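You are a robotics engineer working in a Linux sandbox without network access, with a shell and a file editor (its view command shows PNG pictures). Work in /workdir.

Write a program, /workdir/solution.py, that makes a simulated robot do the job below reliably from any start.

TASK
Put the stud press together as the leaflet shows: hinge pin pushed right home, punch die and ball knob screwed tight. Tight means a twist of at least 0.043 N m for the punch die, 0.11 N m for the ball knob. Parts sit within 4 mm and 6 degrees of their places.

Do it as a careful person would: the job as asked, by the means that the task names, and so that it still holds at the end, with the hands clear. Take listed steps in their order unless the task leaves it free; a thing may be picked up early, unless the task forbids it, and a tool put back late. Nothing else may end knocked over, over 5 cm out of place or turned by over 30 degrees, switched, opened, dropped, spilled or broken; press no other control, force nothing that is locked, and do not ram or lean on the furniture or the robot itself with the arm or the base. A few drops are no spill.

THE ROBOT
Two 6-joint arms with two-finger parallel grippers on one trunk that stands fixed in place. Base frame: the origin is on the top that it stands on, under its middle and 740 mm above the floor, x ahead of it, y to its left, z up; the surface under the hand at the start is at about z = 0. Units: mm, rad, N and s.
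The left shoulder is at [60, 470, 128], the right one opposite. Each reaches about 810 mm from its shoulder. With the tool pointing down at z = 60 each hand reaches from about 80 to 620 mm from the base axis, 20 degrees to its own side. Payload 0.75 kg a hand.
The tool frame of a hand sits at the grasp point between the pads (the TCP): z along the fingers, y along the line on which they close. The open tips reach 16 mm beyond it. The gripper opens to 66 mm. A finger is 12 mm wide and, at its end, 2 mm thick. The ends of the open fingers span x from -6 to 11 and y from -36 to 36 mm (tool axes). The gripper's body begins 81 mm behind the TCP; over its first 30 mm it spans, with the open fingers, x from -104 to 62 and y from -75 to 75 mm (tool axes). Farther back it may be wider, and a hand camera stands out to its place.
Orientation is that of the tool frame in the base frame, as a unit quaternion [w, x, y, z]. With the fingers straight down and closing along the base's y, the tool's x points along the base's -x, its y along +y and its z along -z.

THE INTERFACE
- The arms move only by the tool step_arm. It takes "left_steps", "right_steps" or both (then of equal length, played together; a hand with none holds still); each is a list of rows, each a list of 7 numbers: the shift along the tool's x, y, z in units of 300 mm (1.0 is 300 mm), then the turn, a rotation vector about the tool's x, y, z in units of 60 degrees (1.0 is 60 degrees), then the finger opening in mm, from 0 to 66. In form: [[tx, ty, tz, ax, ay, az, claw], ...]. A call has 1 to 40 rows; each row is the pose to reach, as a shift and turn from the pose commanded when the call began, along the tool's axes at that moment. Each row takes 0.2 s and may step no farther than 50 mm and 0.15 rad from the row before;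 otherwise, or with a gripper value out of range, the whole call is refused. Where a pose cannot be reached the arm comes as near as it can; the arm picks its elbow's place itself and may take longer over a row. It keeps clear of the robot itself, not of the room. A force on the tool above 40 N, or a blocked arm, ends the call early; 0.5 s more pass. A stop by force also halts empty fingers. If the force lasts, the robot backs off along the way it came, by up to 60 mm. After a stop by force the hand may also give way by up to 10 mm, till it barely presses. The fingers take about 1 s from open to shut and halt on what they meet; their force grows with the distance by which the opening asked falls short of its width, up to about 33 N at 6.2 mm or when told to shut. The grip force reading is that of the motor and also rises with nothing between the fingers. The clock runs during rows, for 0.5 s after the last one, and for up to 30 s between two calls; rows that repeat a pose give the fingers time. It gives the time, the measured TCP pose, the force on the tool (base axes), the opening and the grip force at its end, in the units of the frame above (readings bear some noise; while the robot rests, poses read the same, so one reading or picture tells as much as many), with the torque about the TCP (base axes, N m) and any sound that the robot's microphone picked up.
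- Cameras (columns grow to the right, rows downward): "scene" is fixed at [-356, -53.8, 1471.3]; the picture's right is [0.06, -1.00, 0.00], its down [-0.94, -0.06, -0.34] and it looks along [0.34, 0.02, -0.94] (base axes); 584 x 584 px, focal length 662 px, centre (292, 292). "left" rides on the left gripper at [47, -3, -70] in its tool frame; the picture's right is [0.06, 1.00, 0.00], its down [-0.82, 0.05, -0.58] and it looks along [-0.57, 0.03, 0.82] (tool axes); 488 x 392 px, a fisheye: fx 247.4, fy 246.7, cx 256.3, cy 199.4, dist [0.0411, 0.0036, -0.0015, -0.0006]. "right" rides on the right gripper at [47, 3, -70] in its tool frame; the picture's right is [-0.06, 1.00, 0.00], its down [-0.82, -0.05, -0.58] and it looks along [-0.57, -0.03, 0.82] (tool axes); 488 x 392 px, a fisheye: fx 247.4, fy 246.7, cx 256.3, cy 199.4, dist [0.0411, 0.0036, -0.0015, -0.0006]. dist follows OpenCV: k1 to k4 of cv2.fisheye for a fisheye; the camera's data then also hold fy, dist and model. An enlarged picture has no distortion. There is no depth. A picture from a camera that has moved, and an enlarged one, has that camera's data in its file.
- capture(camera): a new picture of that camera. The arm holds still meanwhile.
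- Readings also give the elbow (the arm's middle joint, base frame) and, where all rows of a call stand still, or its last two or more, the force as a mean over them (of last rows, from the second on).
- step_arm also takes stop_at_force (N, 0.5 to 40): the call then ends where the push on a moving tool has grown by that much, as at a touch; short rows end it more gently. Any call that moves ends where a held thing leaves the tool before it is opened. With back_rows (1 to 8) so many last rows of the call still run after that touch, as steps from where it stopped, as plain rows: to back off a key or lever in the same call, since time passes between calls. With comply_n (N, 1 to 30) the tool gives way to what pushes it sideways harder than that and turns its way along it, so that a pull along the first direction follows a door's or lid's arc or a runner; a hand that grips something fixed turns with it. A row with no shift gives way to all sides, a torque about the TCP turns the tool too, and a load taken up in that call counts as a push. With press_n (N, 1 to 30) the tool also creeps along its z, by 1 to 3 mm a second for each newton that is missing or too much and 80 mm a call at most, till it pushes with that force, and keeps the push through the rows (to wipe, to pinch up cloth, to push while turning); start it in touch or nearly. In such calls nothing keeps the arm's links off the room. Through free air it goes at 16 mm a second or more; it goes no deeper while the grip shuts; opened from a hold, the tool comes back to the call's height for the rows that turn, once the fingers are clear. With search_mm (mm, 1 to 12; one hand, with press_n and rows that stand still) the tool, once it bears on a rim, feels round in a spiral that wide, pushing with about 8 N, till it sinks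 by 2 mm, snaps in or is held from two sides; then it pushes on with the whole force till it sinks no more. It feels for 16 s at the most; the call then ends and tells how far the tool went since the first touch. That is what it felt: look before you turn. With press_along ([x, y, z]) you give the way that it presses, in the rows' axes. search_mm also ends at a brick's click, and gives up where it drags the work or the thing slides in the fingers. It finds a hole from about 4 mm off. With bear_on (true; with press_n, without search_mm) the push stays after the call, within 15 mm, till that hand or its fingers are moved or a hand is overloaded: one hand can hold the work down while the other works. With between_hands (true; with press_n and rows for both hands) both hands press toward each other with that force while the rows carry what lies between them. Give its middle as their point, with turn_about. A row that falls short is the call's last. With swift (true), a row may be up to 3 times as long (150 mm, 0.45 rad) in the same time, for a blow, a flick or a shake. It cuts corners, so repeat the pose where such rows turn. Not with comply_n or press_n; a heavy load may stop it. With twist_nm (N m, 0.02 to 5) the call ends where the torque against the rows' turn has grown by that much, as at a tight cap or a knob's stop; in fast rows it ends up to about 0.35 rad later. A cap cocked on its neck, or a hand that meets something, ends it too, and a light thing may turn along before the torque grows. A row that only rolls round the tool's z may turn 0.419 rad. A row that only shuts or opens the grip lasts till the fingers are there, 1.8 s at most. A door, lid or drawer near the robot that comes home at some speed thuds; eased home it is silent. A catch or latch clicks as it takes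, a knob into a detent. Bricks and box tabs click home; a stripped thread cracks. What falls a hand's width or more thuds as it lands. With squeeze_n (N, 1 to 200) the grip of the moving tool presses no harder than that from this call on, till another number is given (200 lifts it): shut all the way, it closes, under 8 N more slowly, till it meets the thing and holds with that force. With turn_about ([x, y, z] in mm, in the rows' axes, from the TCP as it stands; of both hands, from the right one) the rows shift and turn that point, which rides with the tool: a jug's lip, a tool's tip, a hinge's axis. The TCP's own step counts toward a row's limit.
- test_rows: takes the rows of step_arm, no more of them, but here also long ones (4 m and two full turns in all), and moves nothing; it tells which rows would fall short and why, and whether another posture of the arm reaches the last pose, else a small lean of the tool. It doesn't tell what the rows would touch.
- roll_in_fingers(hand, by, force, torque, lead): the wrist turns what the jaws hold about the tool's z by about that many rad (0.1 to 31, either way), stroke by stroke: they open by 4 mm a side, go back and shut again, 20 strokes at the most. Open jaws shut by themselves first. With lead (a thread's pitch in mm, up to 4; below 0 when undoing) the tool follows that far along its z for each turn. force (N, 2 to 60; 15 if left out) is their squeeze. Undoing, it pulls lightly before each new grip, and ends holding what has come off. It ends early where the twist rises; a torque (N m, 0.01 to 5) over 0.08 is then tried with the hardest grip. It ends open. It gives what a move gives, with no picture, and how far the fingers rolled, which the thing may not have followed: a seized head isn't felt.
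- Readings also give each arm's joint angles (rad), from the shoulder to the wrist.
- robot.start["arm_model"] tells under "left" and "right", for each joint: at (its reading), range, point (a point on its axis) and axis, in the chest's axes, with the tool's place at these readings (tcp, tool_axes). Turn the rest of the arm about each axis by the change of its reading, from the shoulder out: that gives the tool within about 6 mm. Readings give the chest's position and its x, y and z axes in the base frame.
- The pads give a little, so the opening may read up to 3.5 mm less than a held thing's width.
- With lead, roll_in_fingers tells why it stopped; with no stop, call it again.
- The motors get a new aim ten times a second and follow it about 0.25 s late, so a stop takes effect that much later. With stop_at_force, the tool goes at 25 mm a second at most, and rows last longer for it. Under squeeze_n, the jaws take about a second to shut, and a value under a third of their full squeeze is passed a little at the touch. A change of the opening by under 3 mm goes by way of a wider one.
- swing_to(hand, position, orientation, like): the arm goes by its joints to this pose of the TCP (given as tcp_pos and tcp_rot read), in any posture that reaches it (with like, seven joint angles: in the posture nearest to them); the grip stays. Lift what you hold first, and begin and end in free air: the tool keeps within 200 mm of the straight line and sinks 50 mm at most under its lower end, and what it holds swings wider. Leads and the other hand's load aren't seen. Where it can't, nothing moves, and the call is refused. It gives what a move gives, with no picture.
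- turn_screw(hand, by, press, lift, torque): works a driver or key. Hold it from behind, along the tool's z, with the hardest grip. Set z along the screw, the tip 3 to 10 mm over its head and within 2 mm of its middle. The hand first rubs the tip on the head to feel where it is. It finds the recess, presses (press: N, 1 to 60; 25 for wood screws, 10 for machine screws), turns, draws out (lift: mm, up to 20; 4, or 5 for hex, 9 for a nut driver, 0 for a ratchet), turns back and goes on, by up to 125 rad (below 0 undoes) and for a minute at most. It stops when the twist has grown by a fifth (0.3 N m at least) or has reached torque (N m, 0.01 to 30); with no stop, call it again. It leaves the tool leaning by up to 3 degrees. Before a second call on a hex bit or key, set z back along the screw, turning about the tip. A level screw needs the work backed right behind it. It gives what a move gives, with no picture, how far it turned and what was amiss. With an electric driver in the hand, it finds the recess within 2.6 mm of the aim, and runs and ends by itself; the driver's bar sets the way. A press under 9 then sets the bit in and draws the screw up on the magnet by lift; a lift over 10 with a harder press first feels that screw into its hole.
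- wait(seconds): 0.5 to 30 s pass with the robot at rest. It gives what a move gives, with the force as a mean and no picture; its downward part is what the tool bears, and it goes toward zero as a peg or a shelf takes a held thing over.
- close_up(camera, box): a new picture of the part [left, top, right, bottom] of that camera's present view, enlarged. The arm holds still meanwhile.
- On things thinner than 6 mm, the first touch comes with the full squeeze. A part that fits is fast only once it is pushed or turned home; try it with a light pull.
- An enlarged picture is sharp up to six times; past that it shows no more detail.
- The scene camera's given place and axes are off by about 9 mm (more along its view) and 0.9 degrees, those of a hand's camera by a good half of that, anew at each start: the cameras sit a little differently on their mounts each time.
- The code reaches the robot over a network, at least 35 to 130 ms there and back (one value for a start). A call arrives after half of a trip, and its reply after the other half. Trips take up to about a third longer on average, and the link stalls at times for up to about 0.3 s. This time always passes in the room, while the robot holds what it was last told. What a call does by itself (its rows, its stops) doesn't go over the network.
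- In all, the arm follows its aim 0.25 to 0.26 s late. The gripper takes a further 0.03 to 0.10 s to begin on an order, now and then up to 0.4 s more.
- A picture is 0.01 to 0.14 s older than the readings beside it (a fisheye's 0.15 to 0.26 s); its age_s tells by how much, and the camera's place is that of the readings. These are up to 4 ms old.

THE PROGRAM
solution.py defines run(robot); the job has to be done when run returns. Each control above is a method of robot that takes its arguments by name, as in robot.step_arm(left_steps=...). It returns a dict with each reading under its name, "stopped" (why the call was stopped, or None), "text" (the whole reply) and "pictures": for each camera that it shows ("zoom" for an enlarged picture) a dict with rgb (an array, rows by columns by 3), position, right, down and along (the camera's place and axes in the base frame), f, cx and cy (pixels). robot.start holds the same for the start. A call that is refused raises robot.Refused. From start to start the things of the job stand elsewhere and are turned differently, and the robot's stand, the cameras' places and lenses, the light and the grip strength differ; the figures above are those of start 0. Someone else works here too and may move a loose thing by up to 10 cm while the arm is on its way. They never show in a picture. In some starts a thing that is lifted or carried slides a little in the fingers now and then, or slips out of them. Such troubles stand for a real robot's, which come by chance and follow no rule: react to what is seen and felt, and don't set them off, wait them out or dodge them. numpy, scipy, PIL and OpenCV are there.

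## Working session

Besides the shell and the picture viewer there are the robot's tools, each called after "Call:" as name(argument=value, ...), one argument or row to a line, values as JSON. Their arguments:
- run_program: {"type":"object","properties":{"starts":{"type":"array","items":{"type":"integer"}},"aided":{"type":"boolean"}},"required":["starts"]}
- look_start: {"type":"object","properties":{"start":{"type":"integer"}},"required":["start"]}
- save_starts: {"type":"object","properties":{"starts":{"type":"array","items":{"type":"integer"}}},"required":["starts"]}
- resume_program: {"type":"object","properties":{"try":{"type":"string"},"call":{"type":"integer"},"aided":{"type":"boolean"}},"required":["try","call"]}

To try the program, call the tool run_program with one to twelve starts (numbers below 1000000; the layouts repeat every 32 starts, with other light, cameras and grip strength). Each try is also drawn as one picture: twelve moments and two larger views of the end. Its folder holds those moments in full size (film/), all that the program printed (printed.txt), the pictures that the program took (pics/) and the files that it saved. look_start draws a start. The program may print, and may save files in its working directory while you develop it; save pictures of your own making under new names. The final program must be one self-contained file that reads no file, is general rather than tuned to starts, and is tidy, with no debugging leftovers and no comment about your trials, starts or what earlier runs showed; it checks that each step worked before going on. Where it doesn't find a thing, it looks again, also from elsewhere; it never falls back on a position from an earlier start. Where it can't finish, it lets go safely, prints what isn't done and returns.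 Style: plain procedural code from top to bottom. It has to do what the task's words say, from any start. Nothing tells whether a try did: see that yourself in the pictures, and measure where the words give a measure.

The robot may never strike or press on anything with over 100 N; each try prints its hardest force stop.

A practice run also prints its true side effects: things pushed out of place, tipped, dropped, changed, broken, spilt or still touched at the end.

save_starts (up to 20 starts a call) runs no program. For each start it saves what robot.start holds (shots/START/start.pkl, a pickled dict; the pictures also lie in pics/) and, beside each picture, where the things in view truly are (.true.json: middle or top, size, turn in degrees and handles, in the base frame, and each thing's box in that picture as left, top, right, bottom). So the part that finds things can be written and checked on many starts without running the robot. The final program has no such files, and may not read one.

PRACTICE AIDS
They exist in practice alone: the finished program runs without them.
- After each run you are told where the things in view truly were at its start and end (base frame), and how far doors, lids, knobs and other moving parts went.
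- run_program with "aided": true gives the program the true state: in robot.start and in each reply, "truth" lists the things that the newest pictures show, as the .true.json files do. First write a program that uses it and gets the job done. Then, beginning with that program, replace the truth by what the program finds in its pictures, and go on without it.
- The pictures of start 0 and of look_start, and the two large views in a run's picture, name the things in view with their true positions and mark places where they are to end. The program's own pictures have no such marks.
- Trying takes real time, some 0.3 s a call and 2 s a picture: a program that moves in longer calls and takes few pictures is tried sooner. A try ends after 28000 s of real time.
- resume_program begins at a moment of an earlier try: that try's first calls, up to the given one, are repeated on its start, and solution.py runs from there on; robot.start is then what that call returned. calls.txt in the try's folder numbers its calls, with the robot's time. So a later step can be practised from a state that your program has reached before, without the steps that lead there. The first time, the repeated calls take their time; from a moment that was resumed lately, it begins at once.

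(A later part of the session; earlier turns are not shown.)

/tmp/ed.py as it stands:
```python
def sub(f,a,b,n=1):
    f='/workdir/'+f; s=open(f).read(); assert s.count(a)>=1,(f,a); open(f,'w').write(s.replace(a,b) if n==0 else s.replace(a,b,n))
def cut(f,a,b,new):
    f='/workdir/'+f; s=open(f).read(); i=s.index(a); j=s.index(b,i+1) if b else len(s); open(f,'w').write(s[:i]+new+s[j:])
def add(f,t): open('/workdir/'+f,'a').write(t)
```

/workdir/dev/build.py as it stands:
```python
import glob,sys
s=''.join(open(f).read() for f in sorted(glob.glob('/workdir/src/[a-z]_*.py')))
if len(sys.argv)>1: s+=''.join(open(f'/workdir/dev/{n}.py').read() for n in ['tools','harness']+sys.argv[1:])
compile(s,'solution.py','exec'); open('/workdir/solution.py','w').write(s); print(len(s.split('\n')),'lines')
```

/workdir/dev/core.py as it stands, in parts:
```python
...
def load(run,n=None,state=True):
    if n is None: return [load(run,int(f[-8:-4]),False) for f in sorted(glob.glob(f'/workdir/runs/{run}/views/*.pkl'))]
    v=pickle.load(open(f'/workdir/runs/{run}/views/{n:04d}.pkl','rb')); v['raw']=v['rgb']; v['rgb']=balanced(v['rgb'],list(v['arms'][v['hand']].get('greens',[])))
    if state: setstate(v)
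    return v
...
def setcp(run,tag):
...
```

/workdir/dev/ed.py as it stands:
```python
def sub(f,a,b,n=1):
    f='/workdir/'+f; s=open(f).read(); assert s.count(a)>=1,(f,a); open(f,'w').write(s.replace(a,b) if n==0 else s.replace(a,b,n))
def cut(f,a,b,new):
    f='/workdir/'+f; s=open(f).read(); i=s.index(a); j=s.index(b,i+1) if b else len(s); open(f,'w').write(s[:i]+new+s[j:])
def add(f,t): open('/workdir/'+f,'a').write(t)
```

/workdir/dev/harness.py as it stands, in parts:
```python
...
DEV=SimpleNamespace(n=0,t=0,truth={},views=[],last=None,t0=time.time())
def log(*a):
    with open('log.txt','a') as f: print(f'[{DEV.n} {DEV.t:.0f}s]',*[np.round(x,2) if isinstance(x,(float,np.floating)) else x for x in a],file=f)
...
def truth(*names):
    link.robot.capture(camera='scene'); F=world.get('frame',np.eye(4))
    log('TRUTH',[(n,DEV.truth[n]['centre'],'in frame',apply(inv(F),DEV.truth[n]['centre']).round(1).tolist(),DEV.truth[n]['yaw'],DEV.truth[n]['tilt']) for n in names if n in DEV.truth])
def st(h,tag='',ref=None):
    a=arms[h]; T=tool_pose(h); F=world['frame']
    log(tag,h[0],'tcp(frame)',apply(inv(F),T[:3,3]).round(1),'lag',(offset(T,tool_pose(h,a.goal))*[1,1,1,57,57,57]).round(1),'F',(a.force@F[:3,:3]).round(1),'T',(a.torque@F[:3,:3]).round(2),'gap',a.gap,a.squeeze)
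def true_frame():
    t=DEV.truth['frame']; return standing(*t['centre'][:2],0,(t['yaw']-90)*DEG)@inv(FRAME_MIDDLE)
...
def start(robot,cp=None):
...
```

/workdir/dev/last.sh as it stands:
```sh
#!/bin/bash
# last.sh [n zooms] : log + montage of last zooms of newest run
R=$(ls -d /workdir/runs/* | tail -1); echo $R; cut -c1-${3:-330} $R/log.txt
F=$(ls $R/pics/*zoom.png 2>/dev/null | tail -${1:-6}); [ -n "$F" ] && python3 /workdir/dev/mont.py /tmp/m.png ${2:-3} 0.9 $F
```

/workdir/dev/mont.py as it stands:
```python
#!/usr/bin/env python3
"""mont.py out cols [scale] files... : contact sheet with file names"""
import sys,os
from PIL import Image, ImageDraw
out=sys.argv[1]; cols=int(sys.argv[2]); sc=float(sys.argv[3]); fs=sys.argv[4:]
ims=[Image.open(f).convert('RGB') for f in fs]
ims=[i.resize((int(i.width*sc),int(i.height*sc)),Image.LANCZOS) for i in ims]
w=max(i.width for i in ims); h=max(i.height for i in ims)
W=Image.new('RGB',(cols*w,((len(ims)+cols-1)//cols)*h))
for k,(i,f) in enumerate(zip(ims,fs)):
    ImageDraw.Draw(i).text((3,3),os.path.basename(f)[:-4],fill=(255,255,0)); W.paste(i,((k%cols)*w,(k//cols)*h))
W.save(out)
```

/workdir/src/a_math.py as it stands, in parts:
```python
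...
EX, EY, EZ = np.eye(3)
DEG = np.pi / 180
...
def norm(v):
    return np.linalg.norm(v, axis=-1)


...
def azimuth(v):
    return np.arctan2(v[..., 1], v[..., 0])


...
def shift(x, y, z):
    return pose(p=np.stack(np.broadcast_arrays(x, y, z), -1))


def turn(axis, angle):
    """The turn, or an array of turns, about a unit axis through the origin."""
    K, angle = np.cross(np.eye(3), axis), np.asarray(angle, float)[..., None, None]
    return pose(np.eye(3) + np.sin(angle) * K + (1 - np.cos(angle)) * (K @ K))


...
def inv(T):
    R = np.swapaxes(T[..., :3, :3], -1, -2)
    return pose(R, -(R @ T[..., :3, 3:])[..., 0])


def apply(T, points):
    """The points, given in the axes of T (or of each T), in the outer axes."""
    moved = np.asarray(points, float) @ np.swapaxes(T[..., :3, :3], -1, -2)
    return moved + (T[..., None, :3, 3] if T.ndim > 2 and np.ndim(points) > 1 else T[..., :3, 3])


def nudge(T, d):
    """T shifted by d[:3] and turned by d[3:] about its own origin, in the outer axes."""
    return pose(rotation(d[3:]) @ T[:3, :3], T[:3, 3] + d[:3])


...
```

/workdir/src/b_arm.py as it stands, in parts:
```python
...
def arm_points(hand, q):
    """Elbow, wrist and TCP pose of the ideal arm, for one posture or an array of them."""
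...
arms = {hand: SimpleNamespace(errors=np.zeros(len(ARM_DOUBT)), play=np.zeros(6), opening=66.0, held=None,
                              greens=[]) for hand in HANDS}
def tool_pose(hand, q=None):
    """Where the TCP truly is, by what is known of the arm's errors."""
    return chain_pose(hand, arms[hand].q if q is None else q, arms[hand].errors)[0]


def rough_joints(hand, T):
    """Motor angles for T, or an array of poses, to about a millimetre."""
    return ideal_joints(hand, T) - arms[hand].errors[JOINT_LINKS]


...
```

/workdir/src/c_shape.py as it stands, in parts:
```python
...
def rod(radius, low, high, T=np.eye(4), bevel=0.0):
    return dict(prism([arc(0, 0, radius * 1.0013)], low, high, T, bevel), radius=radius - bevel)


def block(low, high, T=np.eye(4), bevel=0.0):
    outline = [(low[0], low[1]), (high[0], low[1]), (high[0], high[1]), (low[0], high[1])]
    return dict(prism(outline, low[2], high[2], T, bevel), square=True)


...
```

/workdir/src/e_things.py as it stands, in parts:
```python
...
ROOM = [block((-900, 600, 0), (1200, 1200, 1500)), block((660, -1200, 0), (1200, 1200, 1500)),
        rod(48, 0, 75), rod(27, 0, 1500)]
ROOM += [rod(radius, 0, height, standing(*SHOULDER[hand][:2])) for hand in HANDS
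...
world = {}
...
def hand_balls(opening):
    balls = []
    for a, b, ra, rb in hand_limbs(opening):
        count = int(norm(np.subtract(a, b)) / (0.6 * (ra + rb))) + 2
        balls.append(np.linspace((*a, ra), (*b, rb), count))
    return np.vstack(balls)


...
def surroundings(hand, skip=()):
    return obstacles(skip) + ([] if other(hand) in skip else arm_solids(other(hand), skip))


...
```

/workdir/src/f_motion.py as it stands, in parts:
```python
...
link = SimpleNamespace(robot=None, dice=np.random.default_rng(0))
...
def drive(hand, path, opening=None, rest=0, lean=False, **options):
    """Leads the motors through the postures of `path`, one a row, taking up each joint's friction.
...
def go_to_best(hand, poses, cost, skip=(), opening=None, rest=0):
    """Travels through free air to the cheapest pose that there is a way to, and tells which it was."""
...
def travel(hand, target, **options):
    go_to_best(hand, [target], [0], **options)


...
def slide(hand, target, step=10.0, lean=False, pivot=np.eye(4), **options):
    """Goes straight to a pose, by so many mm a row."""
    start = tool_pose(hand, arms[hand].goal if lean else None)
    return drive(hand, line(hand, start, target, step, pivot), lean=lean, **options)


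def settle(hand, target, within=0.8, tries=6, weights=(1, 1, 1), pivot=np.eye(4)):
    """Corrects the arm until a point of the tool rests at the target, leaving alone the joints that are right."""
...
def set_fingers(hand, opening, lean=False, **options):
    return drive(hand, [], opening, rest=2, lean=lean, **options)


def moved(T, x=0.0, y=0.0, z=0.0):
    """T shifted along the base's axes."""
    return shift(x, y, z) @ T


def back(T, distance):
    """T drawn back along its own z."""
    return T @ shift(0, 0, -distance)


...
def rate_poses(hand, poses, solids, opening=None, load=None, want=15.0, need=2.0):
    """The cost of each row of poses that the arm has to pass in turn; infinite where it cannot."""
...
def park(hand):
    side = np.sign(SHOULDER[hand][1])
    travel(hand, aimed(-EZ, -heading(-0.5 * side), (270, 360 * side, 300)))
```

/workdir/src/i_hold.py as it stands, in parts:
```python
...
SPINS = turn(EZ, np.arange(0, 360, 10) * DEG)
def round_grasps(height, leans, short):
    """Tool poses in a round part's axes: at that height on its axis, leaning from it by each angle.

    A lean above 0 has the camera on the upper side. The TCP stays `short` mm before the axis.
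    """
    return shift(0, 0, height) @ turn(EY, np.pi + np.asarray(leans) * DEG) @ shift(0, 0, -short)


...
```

```bash
cd /workdir && python3 - <<'EOF'
exec(open('/workdir/dev/core.py').read())
setcp('016_start12','seen'); h='right'; print(arms[h].q); arms[h].errors*=0
s=pickle.load(open('shots/12/start.pkl','rb')); print([j['range'] for j in s['arm_model']['right']['joints']] if 'joints' in s['arm_model']['right'] else s['arm_model']['right'])
o=pickle.load(open('runs/019_start12/mast.pkl','rb')); R=[]
for q,t in o:
    if 'joint 6' in t: print('j6',q[5].round(2),end='; '); continue
    e,w,T=arm_points(h,q); b=hand_balls(66); P=apply(T,b[:,:3]); d=norm(P[:,:2])-b[:,3]; i=d.argmin()
    R.append((d.min(),P[i],b[i],norm(w[:2]),t))
print()
for d,p,b,w,t in sorted(R,key=lambda r:r[0]):
    if 'every' in t and d>62: continue
    print(round(d),p.round(),b.round(),round(w),'OK' if 'every' in t else t[28:125])
EOF
```

```text
[ 0.51 -0.37  1.7  -0.05  1.79  0.05]
{'at': [0.00262, -0.33161, 0.0, 1.5879, -0.00244, 1.90276, 0.00367], 'range': [[-3.05433, 3.05433], [-1.81514, 1.22173], [0.0, 0.0], [0.03491, 3.10669], [-3.05433, 3.05433], [-1.8326, 2.19911], [-3.05433, 3.05433]], 'point': [[60.0, -470.0, -48.0], [60.0, -470.0, 0.0], [60.0, -470.0, 0.0], [18.6, -470.1, 303.1], [208.8, -469.6, 364.9], [303.9, -469.4, 395.9], [302.1, -469.6, 291.1]], 'axis': [[0.0, 0.0, 1.0], [-0.0027, 1.0, 0.0], [0.0, 0.0, 0.0], [-0.0027, 1.0, 0.0], [0.951, 0.0025, 0.3093], [-0.0019, 1.0, -0.0023], [-0.0175, -0.0024, -0.9998]], 'slides': [False, False, False, False, False, False, False], 'tcp': [300.5, -469.8, 196.2], 'tool_axes': [[-0.9999, 0.0026, 0.0167], [0.0025, 1.0, -0.0024], [-0.0167, -0.0024, -0.9999]]}
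j6 -2.12; j6 -2.58; j6 -2.3; j6 -2.32; j6 -2.64; j6 -2.77; j6 -2.63; j6 -2.3; j6 -2.8; j6 -2.65; j6 -2.39; j6 -2.62; j6 -2.21; j6 -2.66; j6 -2.7; j6 -2.83; j6 -2.53; j6 -2.37; j6 -2.79; j6 -2.29; j6 -2.49; j6 -2.63; j6 -2.55; j6 -2.82; 
6 [-2. -8. 36.] [-4. 34. 14.  2.] 211  row 11 (row 11: the arm would meet the robot's body; short by 59.0 mm and 0.227 rad; no clear po
16 [ 42.  10. 184.] [   0.  -42. -108.   27.] 68 OK
18 [ 56. -22. 409.] [   0.    0. -200.   42.] 61 OK
19 [ 14. -44. 298.] [   0.   42. -108.   27.] 65 OK
21 [ 23. -46. 186.] [ -84.    0. -122.   31.] 90  row 10, 11 (row 10: the arm would meet the robot's body; short by 24.0 mm and 0.035 rad; another
23 [ 24.  -7. 183.] [ -4. -34.  14.   2.] 176 OK
23 [ 14. -29. 183.] [-17. -50. -55.  10.] 154  row 10, 11 (row 10: the arm would meet the robot's body; short by 24.0 mm and 0.087 rad; another
25 [ 15. -24. 187.] [ 7. 37.  0.  4.] 134 OK
25 [ 19. -53. 134.] [ -84.    0. -122.   31.] 130 OK
26 [ 26. -31. 153.] [  8.  62. -80.  15.] 105 OK
27 [-24. -53. 272.] [ -84.    0. -122.   31.] 127 OK
27 [ 34. -47. 238.] [ -84.    0. -122.   31.] 128 OK
28 [ -3. -43. 267.] [  8. -62. -80.  15.] 119 OK
29 [ 26. -35. 238.] [ -8.  62. -80.  15.] 91 OK
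30 [ 23. -38. 224.] [ -8.  62. -80.  15.] 104 OK
31 [ 39. -24. 229.] [  8.  62. -80.  15.] 99 OK
32 [-28. -56. 418.] [ -84.    0. -122.   31.] 150 OK
32 [  3. -63. 342.] [ -84.    0. -122.   31.] 106 OK
32 [-20. -27. 294.] [  4. -34.  14.   2.] 155  row 11 (row 11: the arm would meet the robot's body; short by 44.0 mm and 5.131 rad; another pos
32 [ -3. -47. 190.] [ -8.  62. -80.  15.] 125 OK
32 [-46. -43. 177.] [ -84.    0. -122.   31.] 92  row 11 (row 11: the arm would meet the robot's body; short by 47.0 mm and 0.175 rad; no clear po
32 [ 22. -59. 225.] [ -84.    0. -122.   31.] 163 OK
32 [ 40. -14. 114.] [ 17.  50. -55.  10.] 133 OK
32 [ 46.  11. 127.] [ -8.  62. -80.  15.] 155  row 11 (row 11: the arm would meet the robot's body; short by 16.0 mm and 0.035 rad; no clear po
33 [-10. -63. 275.] [ -84.    0. -122.   31.] 111 OK
33 [-23. -27.  16.] [ -4. -34.  14.   2.] 164  row 9, 10, 11 (row 9: the arm would meet the robot's body; short by 16.0 mm and 0.035 rad; no cl
33 [-54. -34. 287.] [ -84.    0. -122.   31.] 123  row 11 (row 11: the arm would meet the robot's body; short by 27.0 mm and 0.052 rad; no clear po
34 [ 64. -10. 171.] [ -84.    0. -122.   31.] 142 OK
34 [-17. -46. 139.] [ -8.  62. -80.  15.] 183 OK
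35 [ 61. -23. 231.] [ -84.    0. -122.   31.] 133 OK
35 [ 25. -61. 336.] [ -84.    0. -122.   31.] 151 OK
35 [-21. -74. 356.] [   0.    0. -200.   42.] 77 OK
36 [-60. -31. 245.] [ -84.    0. -122.   31.] 113  row 11 (row 11: the arm would meet the robot's body; short by 39.0 mm and 0.087 rad; no clear po
37 [ 46. -25.  97.] [ -8.  62. -80.  15.] 152  row 11 (row 11: the arm would meet the robot's body; short by 11.0 mm and 0.017 rad; no clear po
38 [ 13. -51. 314.] [  8.  62. -80.  15.] 95 OK
39 [-35. -73. 411.] [   0.    0. -200.   42.] 81 OK
39 [ 17. -38. 147.] [-4. 34. 14.  2.] 192 OK
39 [ -1. -45. 282.] [ -9. -41. -14.   5.] 192  row 10, 11 (row 10: the arm would meet the robot's body; short by 6.0 mm and 0.017 rad; no clear
40 [ 57. -41. 323.] [ -84.    0. -122.   31.] 158 OK
40 [-41. -29. 247.] [-17.  50. -55.  10.] 162  row 10, 11 (row 10: the arm would meet the robot's body; short by 8.0 mm and 0.017 rad; no clear
40 [ 14. -54. 207.] [ -8.  62. -80.  15.] 144 OK
41 [ 67.   8. 253.] [   0.   42. -108.   27.] 100 OK
41 [-34. -45. 208.] [ -8.  62. -80.  15.] 124  row 11 (row 11: the arm would meet the robot's body; short by 16.0 mm and 0.035 rad; no clear po
41 [  9. -71. 245.] [ -84.    0. -122.   31.] 139 OK
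42 [ 13. -50. 289.] [ 17.  50. -55.  10.] 157 OK
42 [-35. -30. 143.] [  7. -37.   0.   4.] 172  row 11 (row 11: the arm would meet the robot's body; short by 30.0 mm and 0.122 rad; another pos
43 [-17. -55. 297.] [ -8. -62. -80.  15.] 134 OK
43 [ 17. -55. 207.] [ 51.   0. -87.  14.] 103 OK
44 [-29. -70. 305.] [ -84.    0. -122.   31.] 174 OK
44 [  6. -75. 446.] [ -84.    0. -122.   31.] 186 OK
45 [ 76.  44. 169.] [   0.    0. -200.   42.] 87 OK
47 [-52. -34. 281.] [  8. -62. -80.  15.] 130  row 10, 11 (row 10: the arm would meet the robot's body; short by 41.0 mm and 0.209 rad; no clea
47 [ 38. -48. 122.] [ 51.   0. -87.  14.] 110 OK
48 [ 27. -86. 415.] [   0.    0. -200.   42.] 90 OK
48 [-82. -37. 160.] [   0.    0. -200.   42.] 90  row 10, 11 (row 10: the arm would meet the robot's body; short by 44.0 mm and 5.166 rad; another
49 [ 49. -41. 304.] [  8.  62. -80.  15.] 100 OK
50 [ 44. -80. 281.] [   0.    0. -200.   42.] 92 OK
50 [ 52. -38. 262.] [ -8. -62. -80.  15.] 156 OK
50 [ 71. -57. 229.] [   0.    0. -200.   42.] 92 OK
50 [  7. -81. 222.] [ -84.    0. -122.   31.] 96 OK
50 [-60. -55. 416.] [ -84.    0. -122.   31.] 146 OK
51 [ 20. -63. 316.] [ -8.  62. -80.  15.] 118 OK
52 [-48. -25.  11.] [  4. -34.  14.   2.] 186  row 9, 10, 11 (row 9: the arm would meet the robot's body; short by 49.0 mm and 0.157 rad; no cl
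53 [ 46. -43. 124.] [-17. -50. -55.  10.] 154 OK
53 [ 86.  41. 251.] [   0.    0. -200.   42.] 95 OK
54 [ 62. -27. 166.] [ 51.   0. -87.  14.] 135 OK
54 [-51. -68. 158.] [ -84.    0. -122.   31.] 196  row 9, 10, 11 (row 9: the arm would meet the robot's body; short by 15.0 mm and 0.017 rad; anoth
55 [-31. -80. 149.] [ -84.    0. -122.   31.] 152 OK
56 [ 71. -51. 180.] [ -84.    0. -122.   31.] 155 OK
56 [ 10. -57.  90.] [-4. 34. 14.  2.] 200 OK
57 [ 85. -23. 390.] [ -84.    0. -122.   31.] 178 OK
58 [ 88.  11. 262.] [ -84.    0. -122.   31.] 166 OK
58 [-19. -98. 425.] [   0.    0. -200.   42.] 100 OK
58 [ 51. -32. 141.] [ -4. -34.  14.   2.] 233 OK
59 [-66. -31. 300.] [ 51.   0. -87.  14.] 156  row 10, 11 (row 10: the arm would meet the robot's body; short by 30.0 mm and 0.175 rad; another
59 [ 82. -37. 126.] [ -84.    0. -122.   31.] 181 OK
59 [ 27. -69. 169.] [ -8. -62. -80.  15.] 162 OK
60 [ 62.  -4. 280.] [  4. -34.  14.   2.] 176 OK
60 [ 92. -46. 378.] [   0.    0. -200.   42.] 102 OK
61 [ -3. -75. 290.] [ 51.   0. -87.  14.] 118 OK
61 [ 42. -62. 155.] [ 51.   0. -87.  14.] 116 OK
61 [ 60. -44. 361.] [ 51.   0. -87.  14.] 152 OK
61 [-38. -83. 425.] [ -84.    0. -122.   31.] 204 OK
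62 [-66. -41. 214.] [  8. -62. -80.  15.] 179  row 9, 10, 11 (row 9: the arm would meet the robot's body; short by 32.0 mm and 0.14 rad; anothe
66 [ 13. -80. 181.] [ -8. -62. -80.  15.] 141  row 11 (row 11: the arm would meet the robot's body; short by 47.0 mm and 0.157 rad; another pos
70 [-20. -77. 230.] [-17. -50. -55.  10.] 175  row 10, 11 (row 10: the arm would meet the robot's body; short by 4.0 mm and 0.017 rad; another 
74 [-105.    2.  192.] [ -84.    0. -122.   31.] 136  row 10, 11 (row 10: the arm would meet the robot's body; short by 31.0 mm and 0.07 rad; another 
74 [-43. -62. 216.] [ -4. -34.  14.   2.] 192  row 11 (row 11: the arm would meet the robot's body; short by 38.0 mm and 0.087 rad; another pos
```

```bash
cd /workdir && python3 - <<'EOF'
exec(open('/workdir/dev/ed.py').read())
sub('src/e_things.py','''rod(48, 0, 75), rod(27, 0, 1500)]''','''rod(48, 0, 130), rod(38, 0, 1500), block((-120, -34, 0), (0, 34, 1500))]''')
EOF
cat > dev/exp7.py <<'EOF'
def fr(tag):
    link.robot.capture(camera='scene'); t=DEV.truth['frame']; log('   frame',tag,t['centre'],'F',t['yaw']-90,'tilt',t['tilt'])
def run(robot):
    start(robot,'/workdir/runs/016_start12/cp_seen.pkl'); h='right'; fr('start')
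    q=arms[h].q.copy(); a=q.copy(); a[5]=-2; b=q.copy(); b[5]=2.2
    drive(h,np.linspace(q,a,20)); drive(h,np.linspace(a,b,36)); log('roll',arms[h].q); park(h)
    tools=(world['frame']@SPINS[:,None]@round_grasps(27,[-45,-50,-55],9)).reshape(-1,4,4)
    cost=rate_poses(h,np.stack([tools,back(tools,20),back(tools,45)],1),surroundings(h),56,want=8,need=.5); log(np.sort(cost)[:10])
    tool=tools[go_to_best(h,back(tools,45),cost,opening=56)]; log(tool[:3,2])
    settle(h,back(tool,45),2); slide(h,tool,10); settle(h,tool,1.5); drive(h,[],0,rest=2); st(h,'grip'); fr('gripped')
    T=tool_pose(h)
    for d in ((-20,0),(-20,0),(-20,0),(0,-30),(0,-30),(30,0)):
        T=moved(T,*d); slide(h,T,4,lean=True,rest=2); st(h,f'moved {d}'); fr('')
    slide(h,tool_pose(h),5,lean=True); st(h,'relaxed'); fr(''); set_fingers(h,60); st(h,'open'); fr('end')
    slide(h,back(tool_pose(h),50)); world['frame']=true_frame(); park(h)
    G=shift(-50,0,165)@turn(EX,np.pi)
    tool=min([world['frame']@G@turn(EZ,a) for a in (0,np.pi)],key=lambda T:abs(rough_joints(h,T)[5]))
    travel(h,back(tool,25),opening=66); settle(h,back(tool,25),2); slide(h,tool,10); settle(h,tool,1.5); drive(h,[],0,rest=2); st(h,'grip'); fr('gripped')
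    T=tool_pose(h)
    for yaw in (30,30,-30,-30,-30,30):
        T=nudge(T,np.array([0,0,0,0,0,yaw*DEG])); T[:2,3]=tool_pose(h)[:2,3]+(0,8); slide(h,T,12,lean=True,rest=2); st(h,f'turned {yaw}'); fr('')
    slide(h,tool_pose(h),5,lean=True); st(h,'relaxed'); fr(''); set_fingers(h,60); st(h,'open'); fr('end')
EOF
python3 dev/build.py exp7
```

```text
1602 lines
```

Call:
resume_program(
  try="016_start12",
  call=64,
  aided=true,
)

```text
start 12: the program ran to its end; ended at 277 s after 55 calls; force stops 0; side effects: press frame is still touched; picture: runs/020_start12/film.png
truly, at the start (base frame, mm): stud press frame middle [230.0, 49.0, 105.0], turned 88.0 degrees; cup die middle [159.0, 269.0, 46.0], turned -92.0 degrees; return spring middle [156.0, 199.0, 61.0], turned -92.0 degrees; ram middle [2.0, 270.0, 48.0], turned -70.0 degrees; press lever middle [191.0, -204.0, 23.0], turned -67.0 degrees; hinge pin middle [202.0, 157.0, 16.0], turned -75.0 degrees; punch die middle [7.0, 183.0, 15.0], turned 9.0 degrees; ball knob middle [-15.0, -192.0, 16.0], turned 115.0 degrees; die tray middle [172.0, 233.0, 29.0], turned -92.0 degrees; stud press leaflet middle [460.0, 14.0, 133.0], turned -89.0 degrees; lever tray middle [179.0, -198.0, 9.0], turned -85.0 degrees
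truly, at the end (base frame, mm): stud press frame middle [192.0, 19.0, 105.0], turned 86.0 degrees; cup die middle [159.0, 269.0, 46.0], turned -92.0 degrees; return spring middle [156.0, 199.0, 61.0], turned -92.0 degrees; ram middle [2.0, 270.0, 48.0], turned -70.0 degrees; press lever middle [191.0, -204.0, 23.0], turned -67.0 degrees; hinge pin middle [202.0, 157.0, 16.0], turned -75.0 degrees; punch die middle [7.0, 183.0, 15.0], turned 9.0 degrees; ball knob middle [-15.0, -192.0, 16.0], turned 115.0 degrees; stud press leaflet middle [460.0, 14.0, 133.0], turned -89.0 degrees; die tray middle [172.0, 233.0, 29.0], turned -92.0 degrees; lever tray middle [179.0, -198.0, 9.0], turned -85.0 degrees
```

```bash
cd /workdir && dev/last.sh 0 2>/dev/null
```

```text
/workdir/runs/020_start12
[65 188s]    frame start [230.0, 49.0, 105.0] F -2.0 tilt 0
[67 200s] roll [ 0.52 -0.37  1.7  -0.06  1.78  2.2 ]
[68 205s] [ 8.16  8.21  8.28  8.5   8.53  8.57  9.01 10.34 11.45 13.94]
[69 210s] [-0.49  0.65 -0.57]
[72 214s] grip r tcp(frame) [ 4.5 -4.8 32.2] lag [-0.9 -0.9 -0.  -0.   0.1  0.3] F [-2.  -5.3  4. ] T [-0.04  0.07 -0.1 ] gap 35.3 21.0
[73 214s]    frame gripped [230.0, 49.0, 105.0] F -2.0 tilt 0
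[74 217s] moved (-20, 0) r tcp(frame) [ 3.9 -6.3 32.3] lag [-19.3   1.4  -0.1  -0.4   0.2   2.8] F [12.6 13.2 -2.2] T [-0.17  0.3   0.32] gap 35.6 21.1
[75 217s]    frame  [230.0, 48.0, 105.0] F -3.0 tilt 0
[76 219s] moved (-20, 0) r tcp(frame) [  2.2 -11.8  32.4] lag [-37.3   6.8  -0.2  -0.2   0.6   4.8] F [16.1 11.8 -2.9] T [-0.16  0.39  0.3 ] gap 35.6 20.9
[77 219s]    frame  [228.0, 44.0, 105.0] F -5.0 tilt 0
[78 221s] moved (-20, 0) r tcp(frame) [ -1.1 -15.8  32.5] lag [-53.8  10.7  -0.3   0.    0.9   6.8] F [20.3  9.4 -2.7] T [-0.13  0.35  0.21] gap 35.6 21.2
[79 221s]    frame  [225.0, 41.0, 105.0] F -8.0 tilt 0
[80 224s] moved (0, -30) r tcp(frame) [-18.2 -37.   32.9] lag [-35.7   1.   -0.7  -0.5   0.4   5.8] F [13.9 14.4 -5.3] T [-0.03 -0.   -0.58] gap 35.3 20.6
[81 224s]    frame  [208.0, 27.0, 105.0] F -15.0 tilt 0
[82 226s] moved (0, -30) r tcp(frame) [-30.3 -64.9  33. ] lag [-22.2  -1.7  -0.8  -0.3   0.2   4.1] F [11.2 14.3  0.7] T [-0.11 -0.06 -0.45] gap 36.0 21.4
[83 226s]    frame  [195.0, 8.0, 105.0] F -25.0 tilt 0
[84 229s] moved (30, 0) r tcp(frame) [-29.4 -66.6  32.8] lag [ 7.  -0.  -0.6  0.2 -0.5 -0.8] F [-8.8 -9.9  4.5] T [ 0.06 -0.08 -0.17] gap 35.6 20.9
[85 229s]    frame  [194.0, 7.0, 105.0] F -26.0 tilt 0
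[86 230s] relaxed r tcp(frame) [-29.3 -66.3  32.9] lag [-0.1 -0.3 -0.1 -0.   0.  -0. ] F [4.4 3.9 1.1] T [-0.01  0.19  0.39] gap 35.6 21.1
[87 230s]    frame  [194.0, 7.0, 105.0] F -26.0 tilt 0
[88 232s] open r tcp(frame) [-29.6 -66.5  32.8] lag [ 0.3  0.2  0.1  0.  -0.   0. ] F [ 1.8  2.  -0.3] T [ 0.03 -0.12  0.01] gap 59.7 0.1
[89 232s]    frame end [194.0, 7.0, 105.0] F -26.0 tilt 0
[102 258s] grip r tcp(frame) [-49.5   0.5 163.6] lag [-0.3 -0.7 -0.2 -0.2  0.1  0. ] F [-3.   9.8  0.3] T [-0.29 -0.13 -0.1 ] gap 32.0 21.1
[103 258s]    frame gripped [194.0, 7.0, 106.0] F -26.0 tilt 0
[104 261s] turned 30 r tcp(frame) [-42.5   6.2 164. ] lag [-8.8  6.  -0.4  0.7  0.3  2.4] F [  5.3 -16.   -1.5] T [ 0.08 -0.17 -0.75] gap 38.9 20.4
[105 261s]    frame  [198.0, 13.0, 105.0] F -19.0 tilt 0
[106 263s] turned 30 r tcp(frame) [-43.   10.4 163.9] lag [-1.4  4.  -0.2  0.7  0.1  1.3] F [  2.8 -13.9  -1. ] T [-0.42 -0.75 -0.54] gap 51.5 20.9
[107 263s]    frame  [192.0, 19.0, 105.0] F -4.0 tilt 0
[108 266s] turned -30 r tcp(frame) [-38.6  17.6 167.3] lag [-7.1  3.5 -3.6 -0.1  0.3  0.1] F [ 4.7 -8.9 -3.3] T [0.24 0.25 0.48] gap 23.8 21.1
[109 266s]    frame  [192.0, 20.0, 106.0] F -4.0 tilt 1
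[110 268s]    > step_arm {} stopped in row 9 (right hand): the held thing left the tool; the commanded pose is now the measured one ['stopped in row 9 (right hand): the held thing left the tool; the commanded pose is now the measured one']
[110 268s] turned -30 r tcp(frame) [-34.2  21.5 172.1] lag [0. 0. 0. 0. 0. 0.] F [ 2.2 -3.5 -1. ] T [0.22 0.1  0.03] gap 0.0 16.2
[111 268s]    frame  [193.0, 33.0, 110.0] F -4.0 tilt 7
[112 271s] turned -30 r tcp(frame) [-38.9  28.9 174.4] lag [  1.   -0.7 -10.8  -1.3   0.2  -0.5] F [  3.2 -11.2   5.5] T [-0.08 -0.06  0.16] gap 0.0 15.8
[113 271s]    frame  [193.0, 41.0, 112.0] F -4.0 tilt 12
[114 274s] turned 30 r tcp(frame) [-37.2  36.3 173.2] lag [-4.8  2.  -9.6 -1.1  0.5  0.1] F [  5.2 -14.    3.9] T [0.1  0.16 0.01] gap 0.0 15.7
[115 274s]    frame  [193.0, 40.0, 112.0] F -4.0 tilt 11
[116 275s] relaxed r tcp(frame) [-36.9  35.4 173.1] lag [ 0.1  1.   0.2  0.3 -0.  -0.4] F [-1.1  2.1  3.1] T [ 0.06 -0.01 -0.03] gap 0.0 15.9
[117 275s]    frame  [193.0, 39.0, 112.0] F -4.0 tilt 11
[118 277s] open r tcp(frame) [-23.3  40.  171.7] lag [-14.2   1.8   1.4  -0.5   0.8   1.3] F [2.2 8.3 2.3] T [-0.03  0.22  0.11] gap 59.4 0.0
[119 277s]    frame end [192.0, 19.0, 105.0] F -4.0 tilt 0
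```

```bash
cd /workdir && cat > dev/exp7.py <<'EOF'
def fr(tag):
    link.robot.capture(camera='scene'); t=DEV.truth['frame']; T=true_frame(); log('   frame',tag,t['centre'],'F',t['yaw']-90,'tilt',t['tilt'],'tcp in it',apply(inv(T),tool_pose('left')[:3,3]).round(1),'rel',round(azimuth((inv(T)@tool_pose('left'))[:3,0])/DEG))
def run(robot):
    start(robot,'/workdir/runs/016_start12/cp_seen.pkl'); h='left'; fr('start')
    G=shift(-48,0,152)@turn(EX,np.pi)
    tool=min([world['frame']@G@turn(EZ,a) for a in (0,np.pi)],key=lambda T:rough_joints(h,T)[5])
    travel(h,back(tool,35),opening=66); settle(h,back(tool,35),2); slide(h,tool,10); settle(h,tool,1.5); st(h,'in'); fr('')
    T=tool
    for yaw in (-40,-30,-30,-30,-30,90,30,30,30,30,-45):
        T=nudge(T,np.array([0,0,0,0,0,yaw*DEG])); slide(h,T,15,lean=True,rest=1); st(h,f'turned {yaw}'); fr('')
    slide(h,back(T,35)); fr('end')
EOF
python3 dev/build.py exp7
```

```text
1591 lines
```

Call:
resume_program(
  try="016_start12",
  call=64,
  aided=true,
)

```text
start 12: the program ran to its end; ended at 230 s after 36 calls; force stops 0; side effects: none; picture: runs/021_start12/film.png
truly, at the start (base frame, mm): stud press frame middle [230.0, 49.0, 105.0], turned 88.0 degrees; cup die middle [159.0, 269.0, 46.0], turned -92.0 degrees; return spring middle [156.0, 199.0, 61.0], turned -92.0 degrees; ram middle [2.0, 270.0, 48.0], turned -70.0 degrees; press lever middle [191.0, -204.0, 23.0], turned -67.0 degrees; hinge pin middle [202.0, 157.0, 16.0], turned -75.0 degrees; punch die middle [7.0, 183.0, 15.0], turned 9.0 degrees; ball knob middle [-15.0, -192.0, 16.0], turned 115.0 degrees; die tray middle [172.0, 233.0, 29.0], turned -92.0 degrees; stud press leaflet middle [460.0, 14.0,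 133.0], turned -89.0 degrees; lever tray middle [179.0, -198.0, 9.0], turned -85.0 degrees
truly, at the end (base frame, mm): stud press frame middle [213.0, 40.0, 105.0], turned 80.0 degrees; cup die middle [159.0, 269.0, 46.0], turned -92.0 degrees; return spring middle [156.0, 199.0, 61.0], turned -92.0 degrees; ram middle [2.0, 270.0, 48.0], turned -70.0 degrees; press lever middle [191.0, -204.0, 23.0], turned -67.0 degrees; hinge pin middle [202.0, 157.0, 16.0], turned -75.0 degrees; punch die middle [7.0, 183.0, 15.0], turned 9.0 degrees; ball knob middle [-15.0, -192.0, 16.0], turned 115.0 degrees; die tray middle [172.0, 233.0, 29.0], turned -92.0 degrees; stud press leaflet middle [460.0, 14.0, 133.0], turned -89.0 degrees; lever tray middle [179.0, -198.0, 9.0], turned -85.0 degrees
```

```bash
cd /workdir && dev/last.sh 0 2>/dev/null
```

```text
/workdir/runs/021_start12
[65 188s]    frame start [230.0, 49.0, 105.0] F -2.0 tilt 0 tcp in it [ -7.2 313.4 298.6] rel 153
[75 202s] in l tcp(frame) [-47.9   0.1 149.4] lag [ 0.2 -0.   0.5 -0.   0.1  0. ] F [ 1.3 -1.8  0.8] T [-0.11  0.   -0.03] gap 66.0 0.0
[76 202s]    frame  [230.0, 49.0, 105.0] F -2.0 tilt 0 tcp in it [-46.9   0.1 149.4] rel 179
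[77 204s] turned -40 l tcp(frame) [-49.   -0.9 152.5] lag [ 1.1  0.9 -0.5 -0.  -0.1  0. ] F [ 0.4 -2.1 -1.2] T [ 0.01 -0.02  0.09] gap 66.0 0.1
[78 204s]    frame  [230.0, 49.0, 105.0] F -2.0 tilt 0 tcp in it [-48.1  -0.9 152.5] rel 139
[79 206s] turned -30 l tcp(frame) [-46.4   0.1 153.6] lag [-1.6 -0.  -1.6  0.2 -0.6 -2.5] F [-2.9  0.1 -3.6] T [ 0.11 -0.09  1.25] gap 66.0 0.3
[80 206s]    frame  [232.0, 46.0, 105.0] F -21.0 tilt 0 tcp in it [-47.8  -1.3 153.6] rel 131
[81 209s] turned -30 l tcp(frame) [-43.8   1.  154.8] lag [-4.2 -0.7 -2.8  0.3 -0.2 -3. ] F [ 1.5 -5.3  2.3] T [0.2  0.13 1.36] gap 66.0 0.1
[82 209s]    frame  [231.0, 41.0, 105.0] F -51.0 tilt 0 tcp in it [-47.6  -1.1 154.8] rel 131
[83 211s] turned -30 l tcp(frame) [-41.4   2.3 156.7] lag [-6.7 -1.9 -4.7  0.3 -0.1 -3.3] F [-0.7  3.5 -2.9] T [-0.29 -0.09  1.22] gap 66.0 0.4
[84 211s]    frame  [228.0, 39.0, 105.0] F -79.0 tilt 0 tcp in it [-47.7  -1.  156.7] rel 129
[85 213s] turned -30 l tcp(frame) [-40.5   2.  158.3] lag [-7.6 -1.6 -6.3  0.6 -0.1 -3.7] F [-0.7 -0.5  0.1] T [-0.02  0.14  1.34] gap 66.0 0.2
[86 213s]    frame  [223.0, 38.0, 105.0] F -108.0 tilt 0 tcp in it [-48.2  -1.6 158.3] rel 129
[87 217s] turned 90 l tcp(frame) [-44.7  -1.9 158.4] lag [-3.2  2.  -6.4  1.1  0.4 -0.2] F [ 1.6 -0.9 -1.4] T [-0.2  -0.06 -0.23] gap 66.0 0.0
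[88 217s]    frame  [223.0, 38.0, 105.0] F -108.0 tilt 0 tcp in it [-43.3  -4.6 158.4] rel -145
[89 219s] turned 30 l tcp(frame) [-45.2   0.3 158.7] lag [-2.8 -0.1 -6.7  0.4  0.4  2. ] F [2.3 4.5 2.6] T [-0.28  0.37 -1.25] gap 66.0 0.4
[90 219s]    frame  [216.0, 42.0, 105.0] F -95.0 tilt 0 tcp in it [-42.9   4.1 158.7] rel -130
[91 222s] turned 30 l tcp(frame) [-51.5  -1.8 159. ] lag [ 3.6  1.6 -7.   0.4  0.3  3.1] F [-2.4  5.4 -2.3] T [-0.14 -0.14 -1.37] gap 66.0 0.0
[92 222s]    frame  [212.0, 40.0, 105.0] F -68.0 tilt 0 tcp in it [-41.3   5.1 159. ] rel -128
[93 224s] turned 30 l tcp(frame) [-54.5  -3.1 159.7] lag [ 6.7  2.8 -7.7  0.6  0.1  3.2] F [-1.   1.6  2.2] T [ 0.09 -0.07 -1.27] gap 66.0 0.1
[94 224s]    frame  [213.0, 39.0, 105.0] F -39.0 tilt 0 tcp in it [-41.1   4.8 159.7] rel -127
[95 226s] turned 30 l tcp(frame) [-56.8  -4.2 160.6] lag [ 9.   3.8 -8.6  0.8 -0.1  3.9] F [-4.1  5.4 -0.9] T [ 0.06 -0.08 -1.4 ] gap 66.0 0.3
[96 226s]    frame  [213.0, 40.0, 105.0] F -10.0 tilt 0 tcp in it [-39.9   4.8 160.6] rel -127
[97 229s] turned -45 l tcp(frame) [-49.3  -1.7 160.4] lag [ 1.4  1.6 -8.4  0.8  0.1  0.1] F [-2.2  1.7 -0.4] T [-0.03 -0.04  0.1 ] gap 66.0 0.1
[98 229s]    frame  [213.0, 40.0, 105.0] F -10.0 tilt 0 tcp in it [-32.9   8.3 160.4] rel -168
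[100 230s]    frame end [213.0, 40.0, 105.0] F -10.0 tilt 0 tcp in it [-30.6  11.7 181.3] rel -168
```

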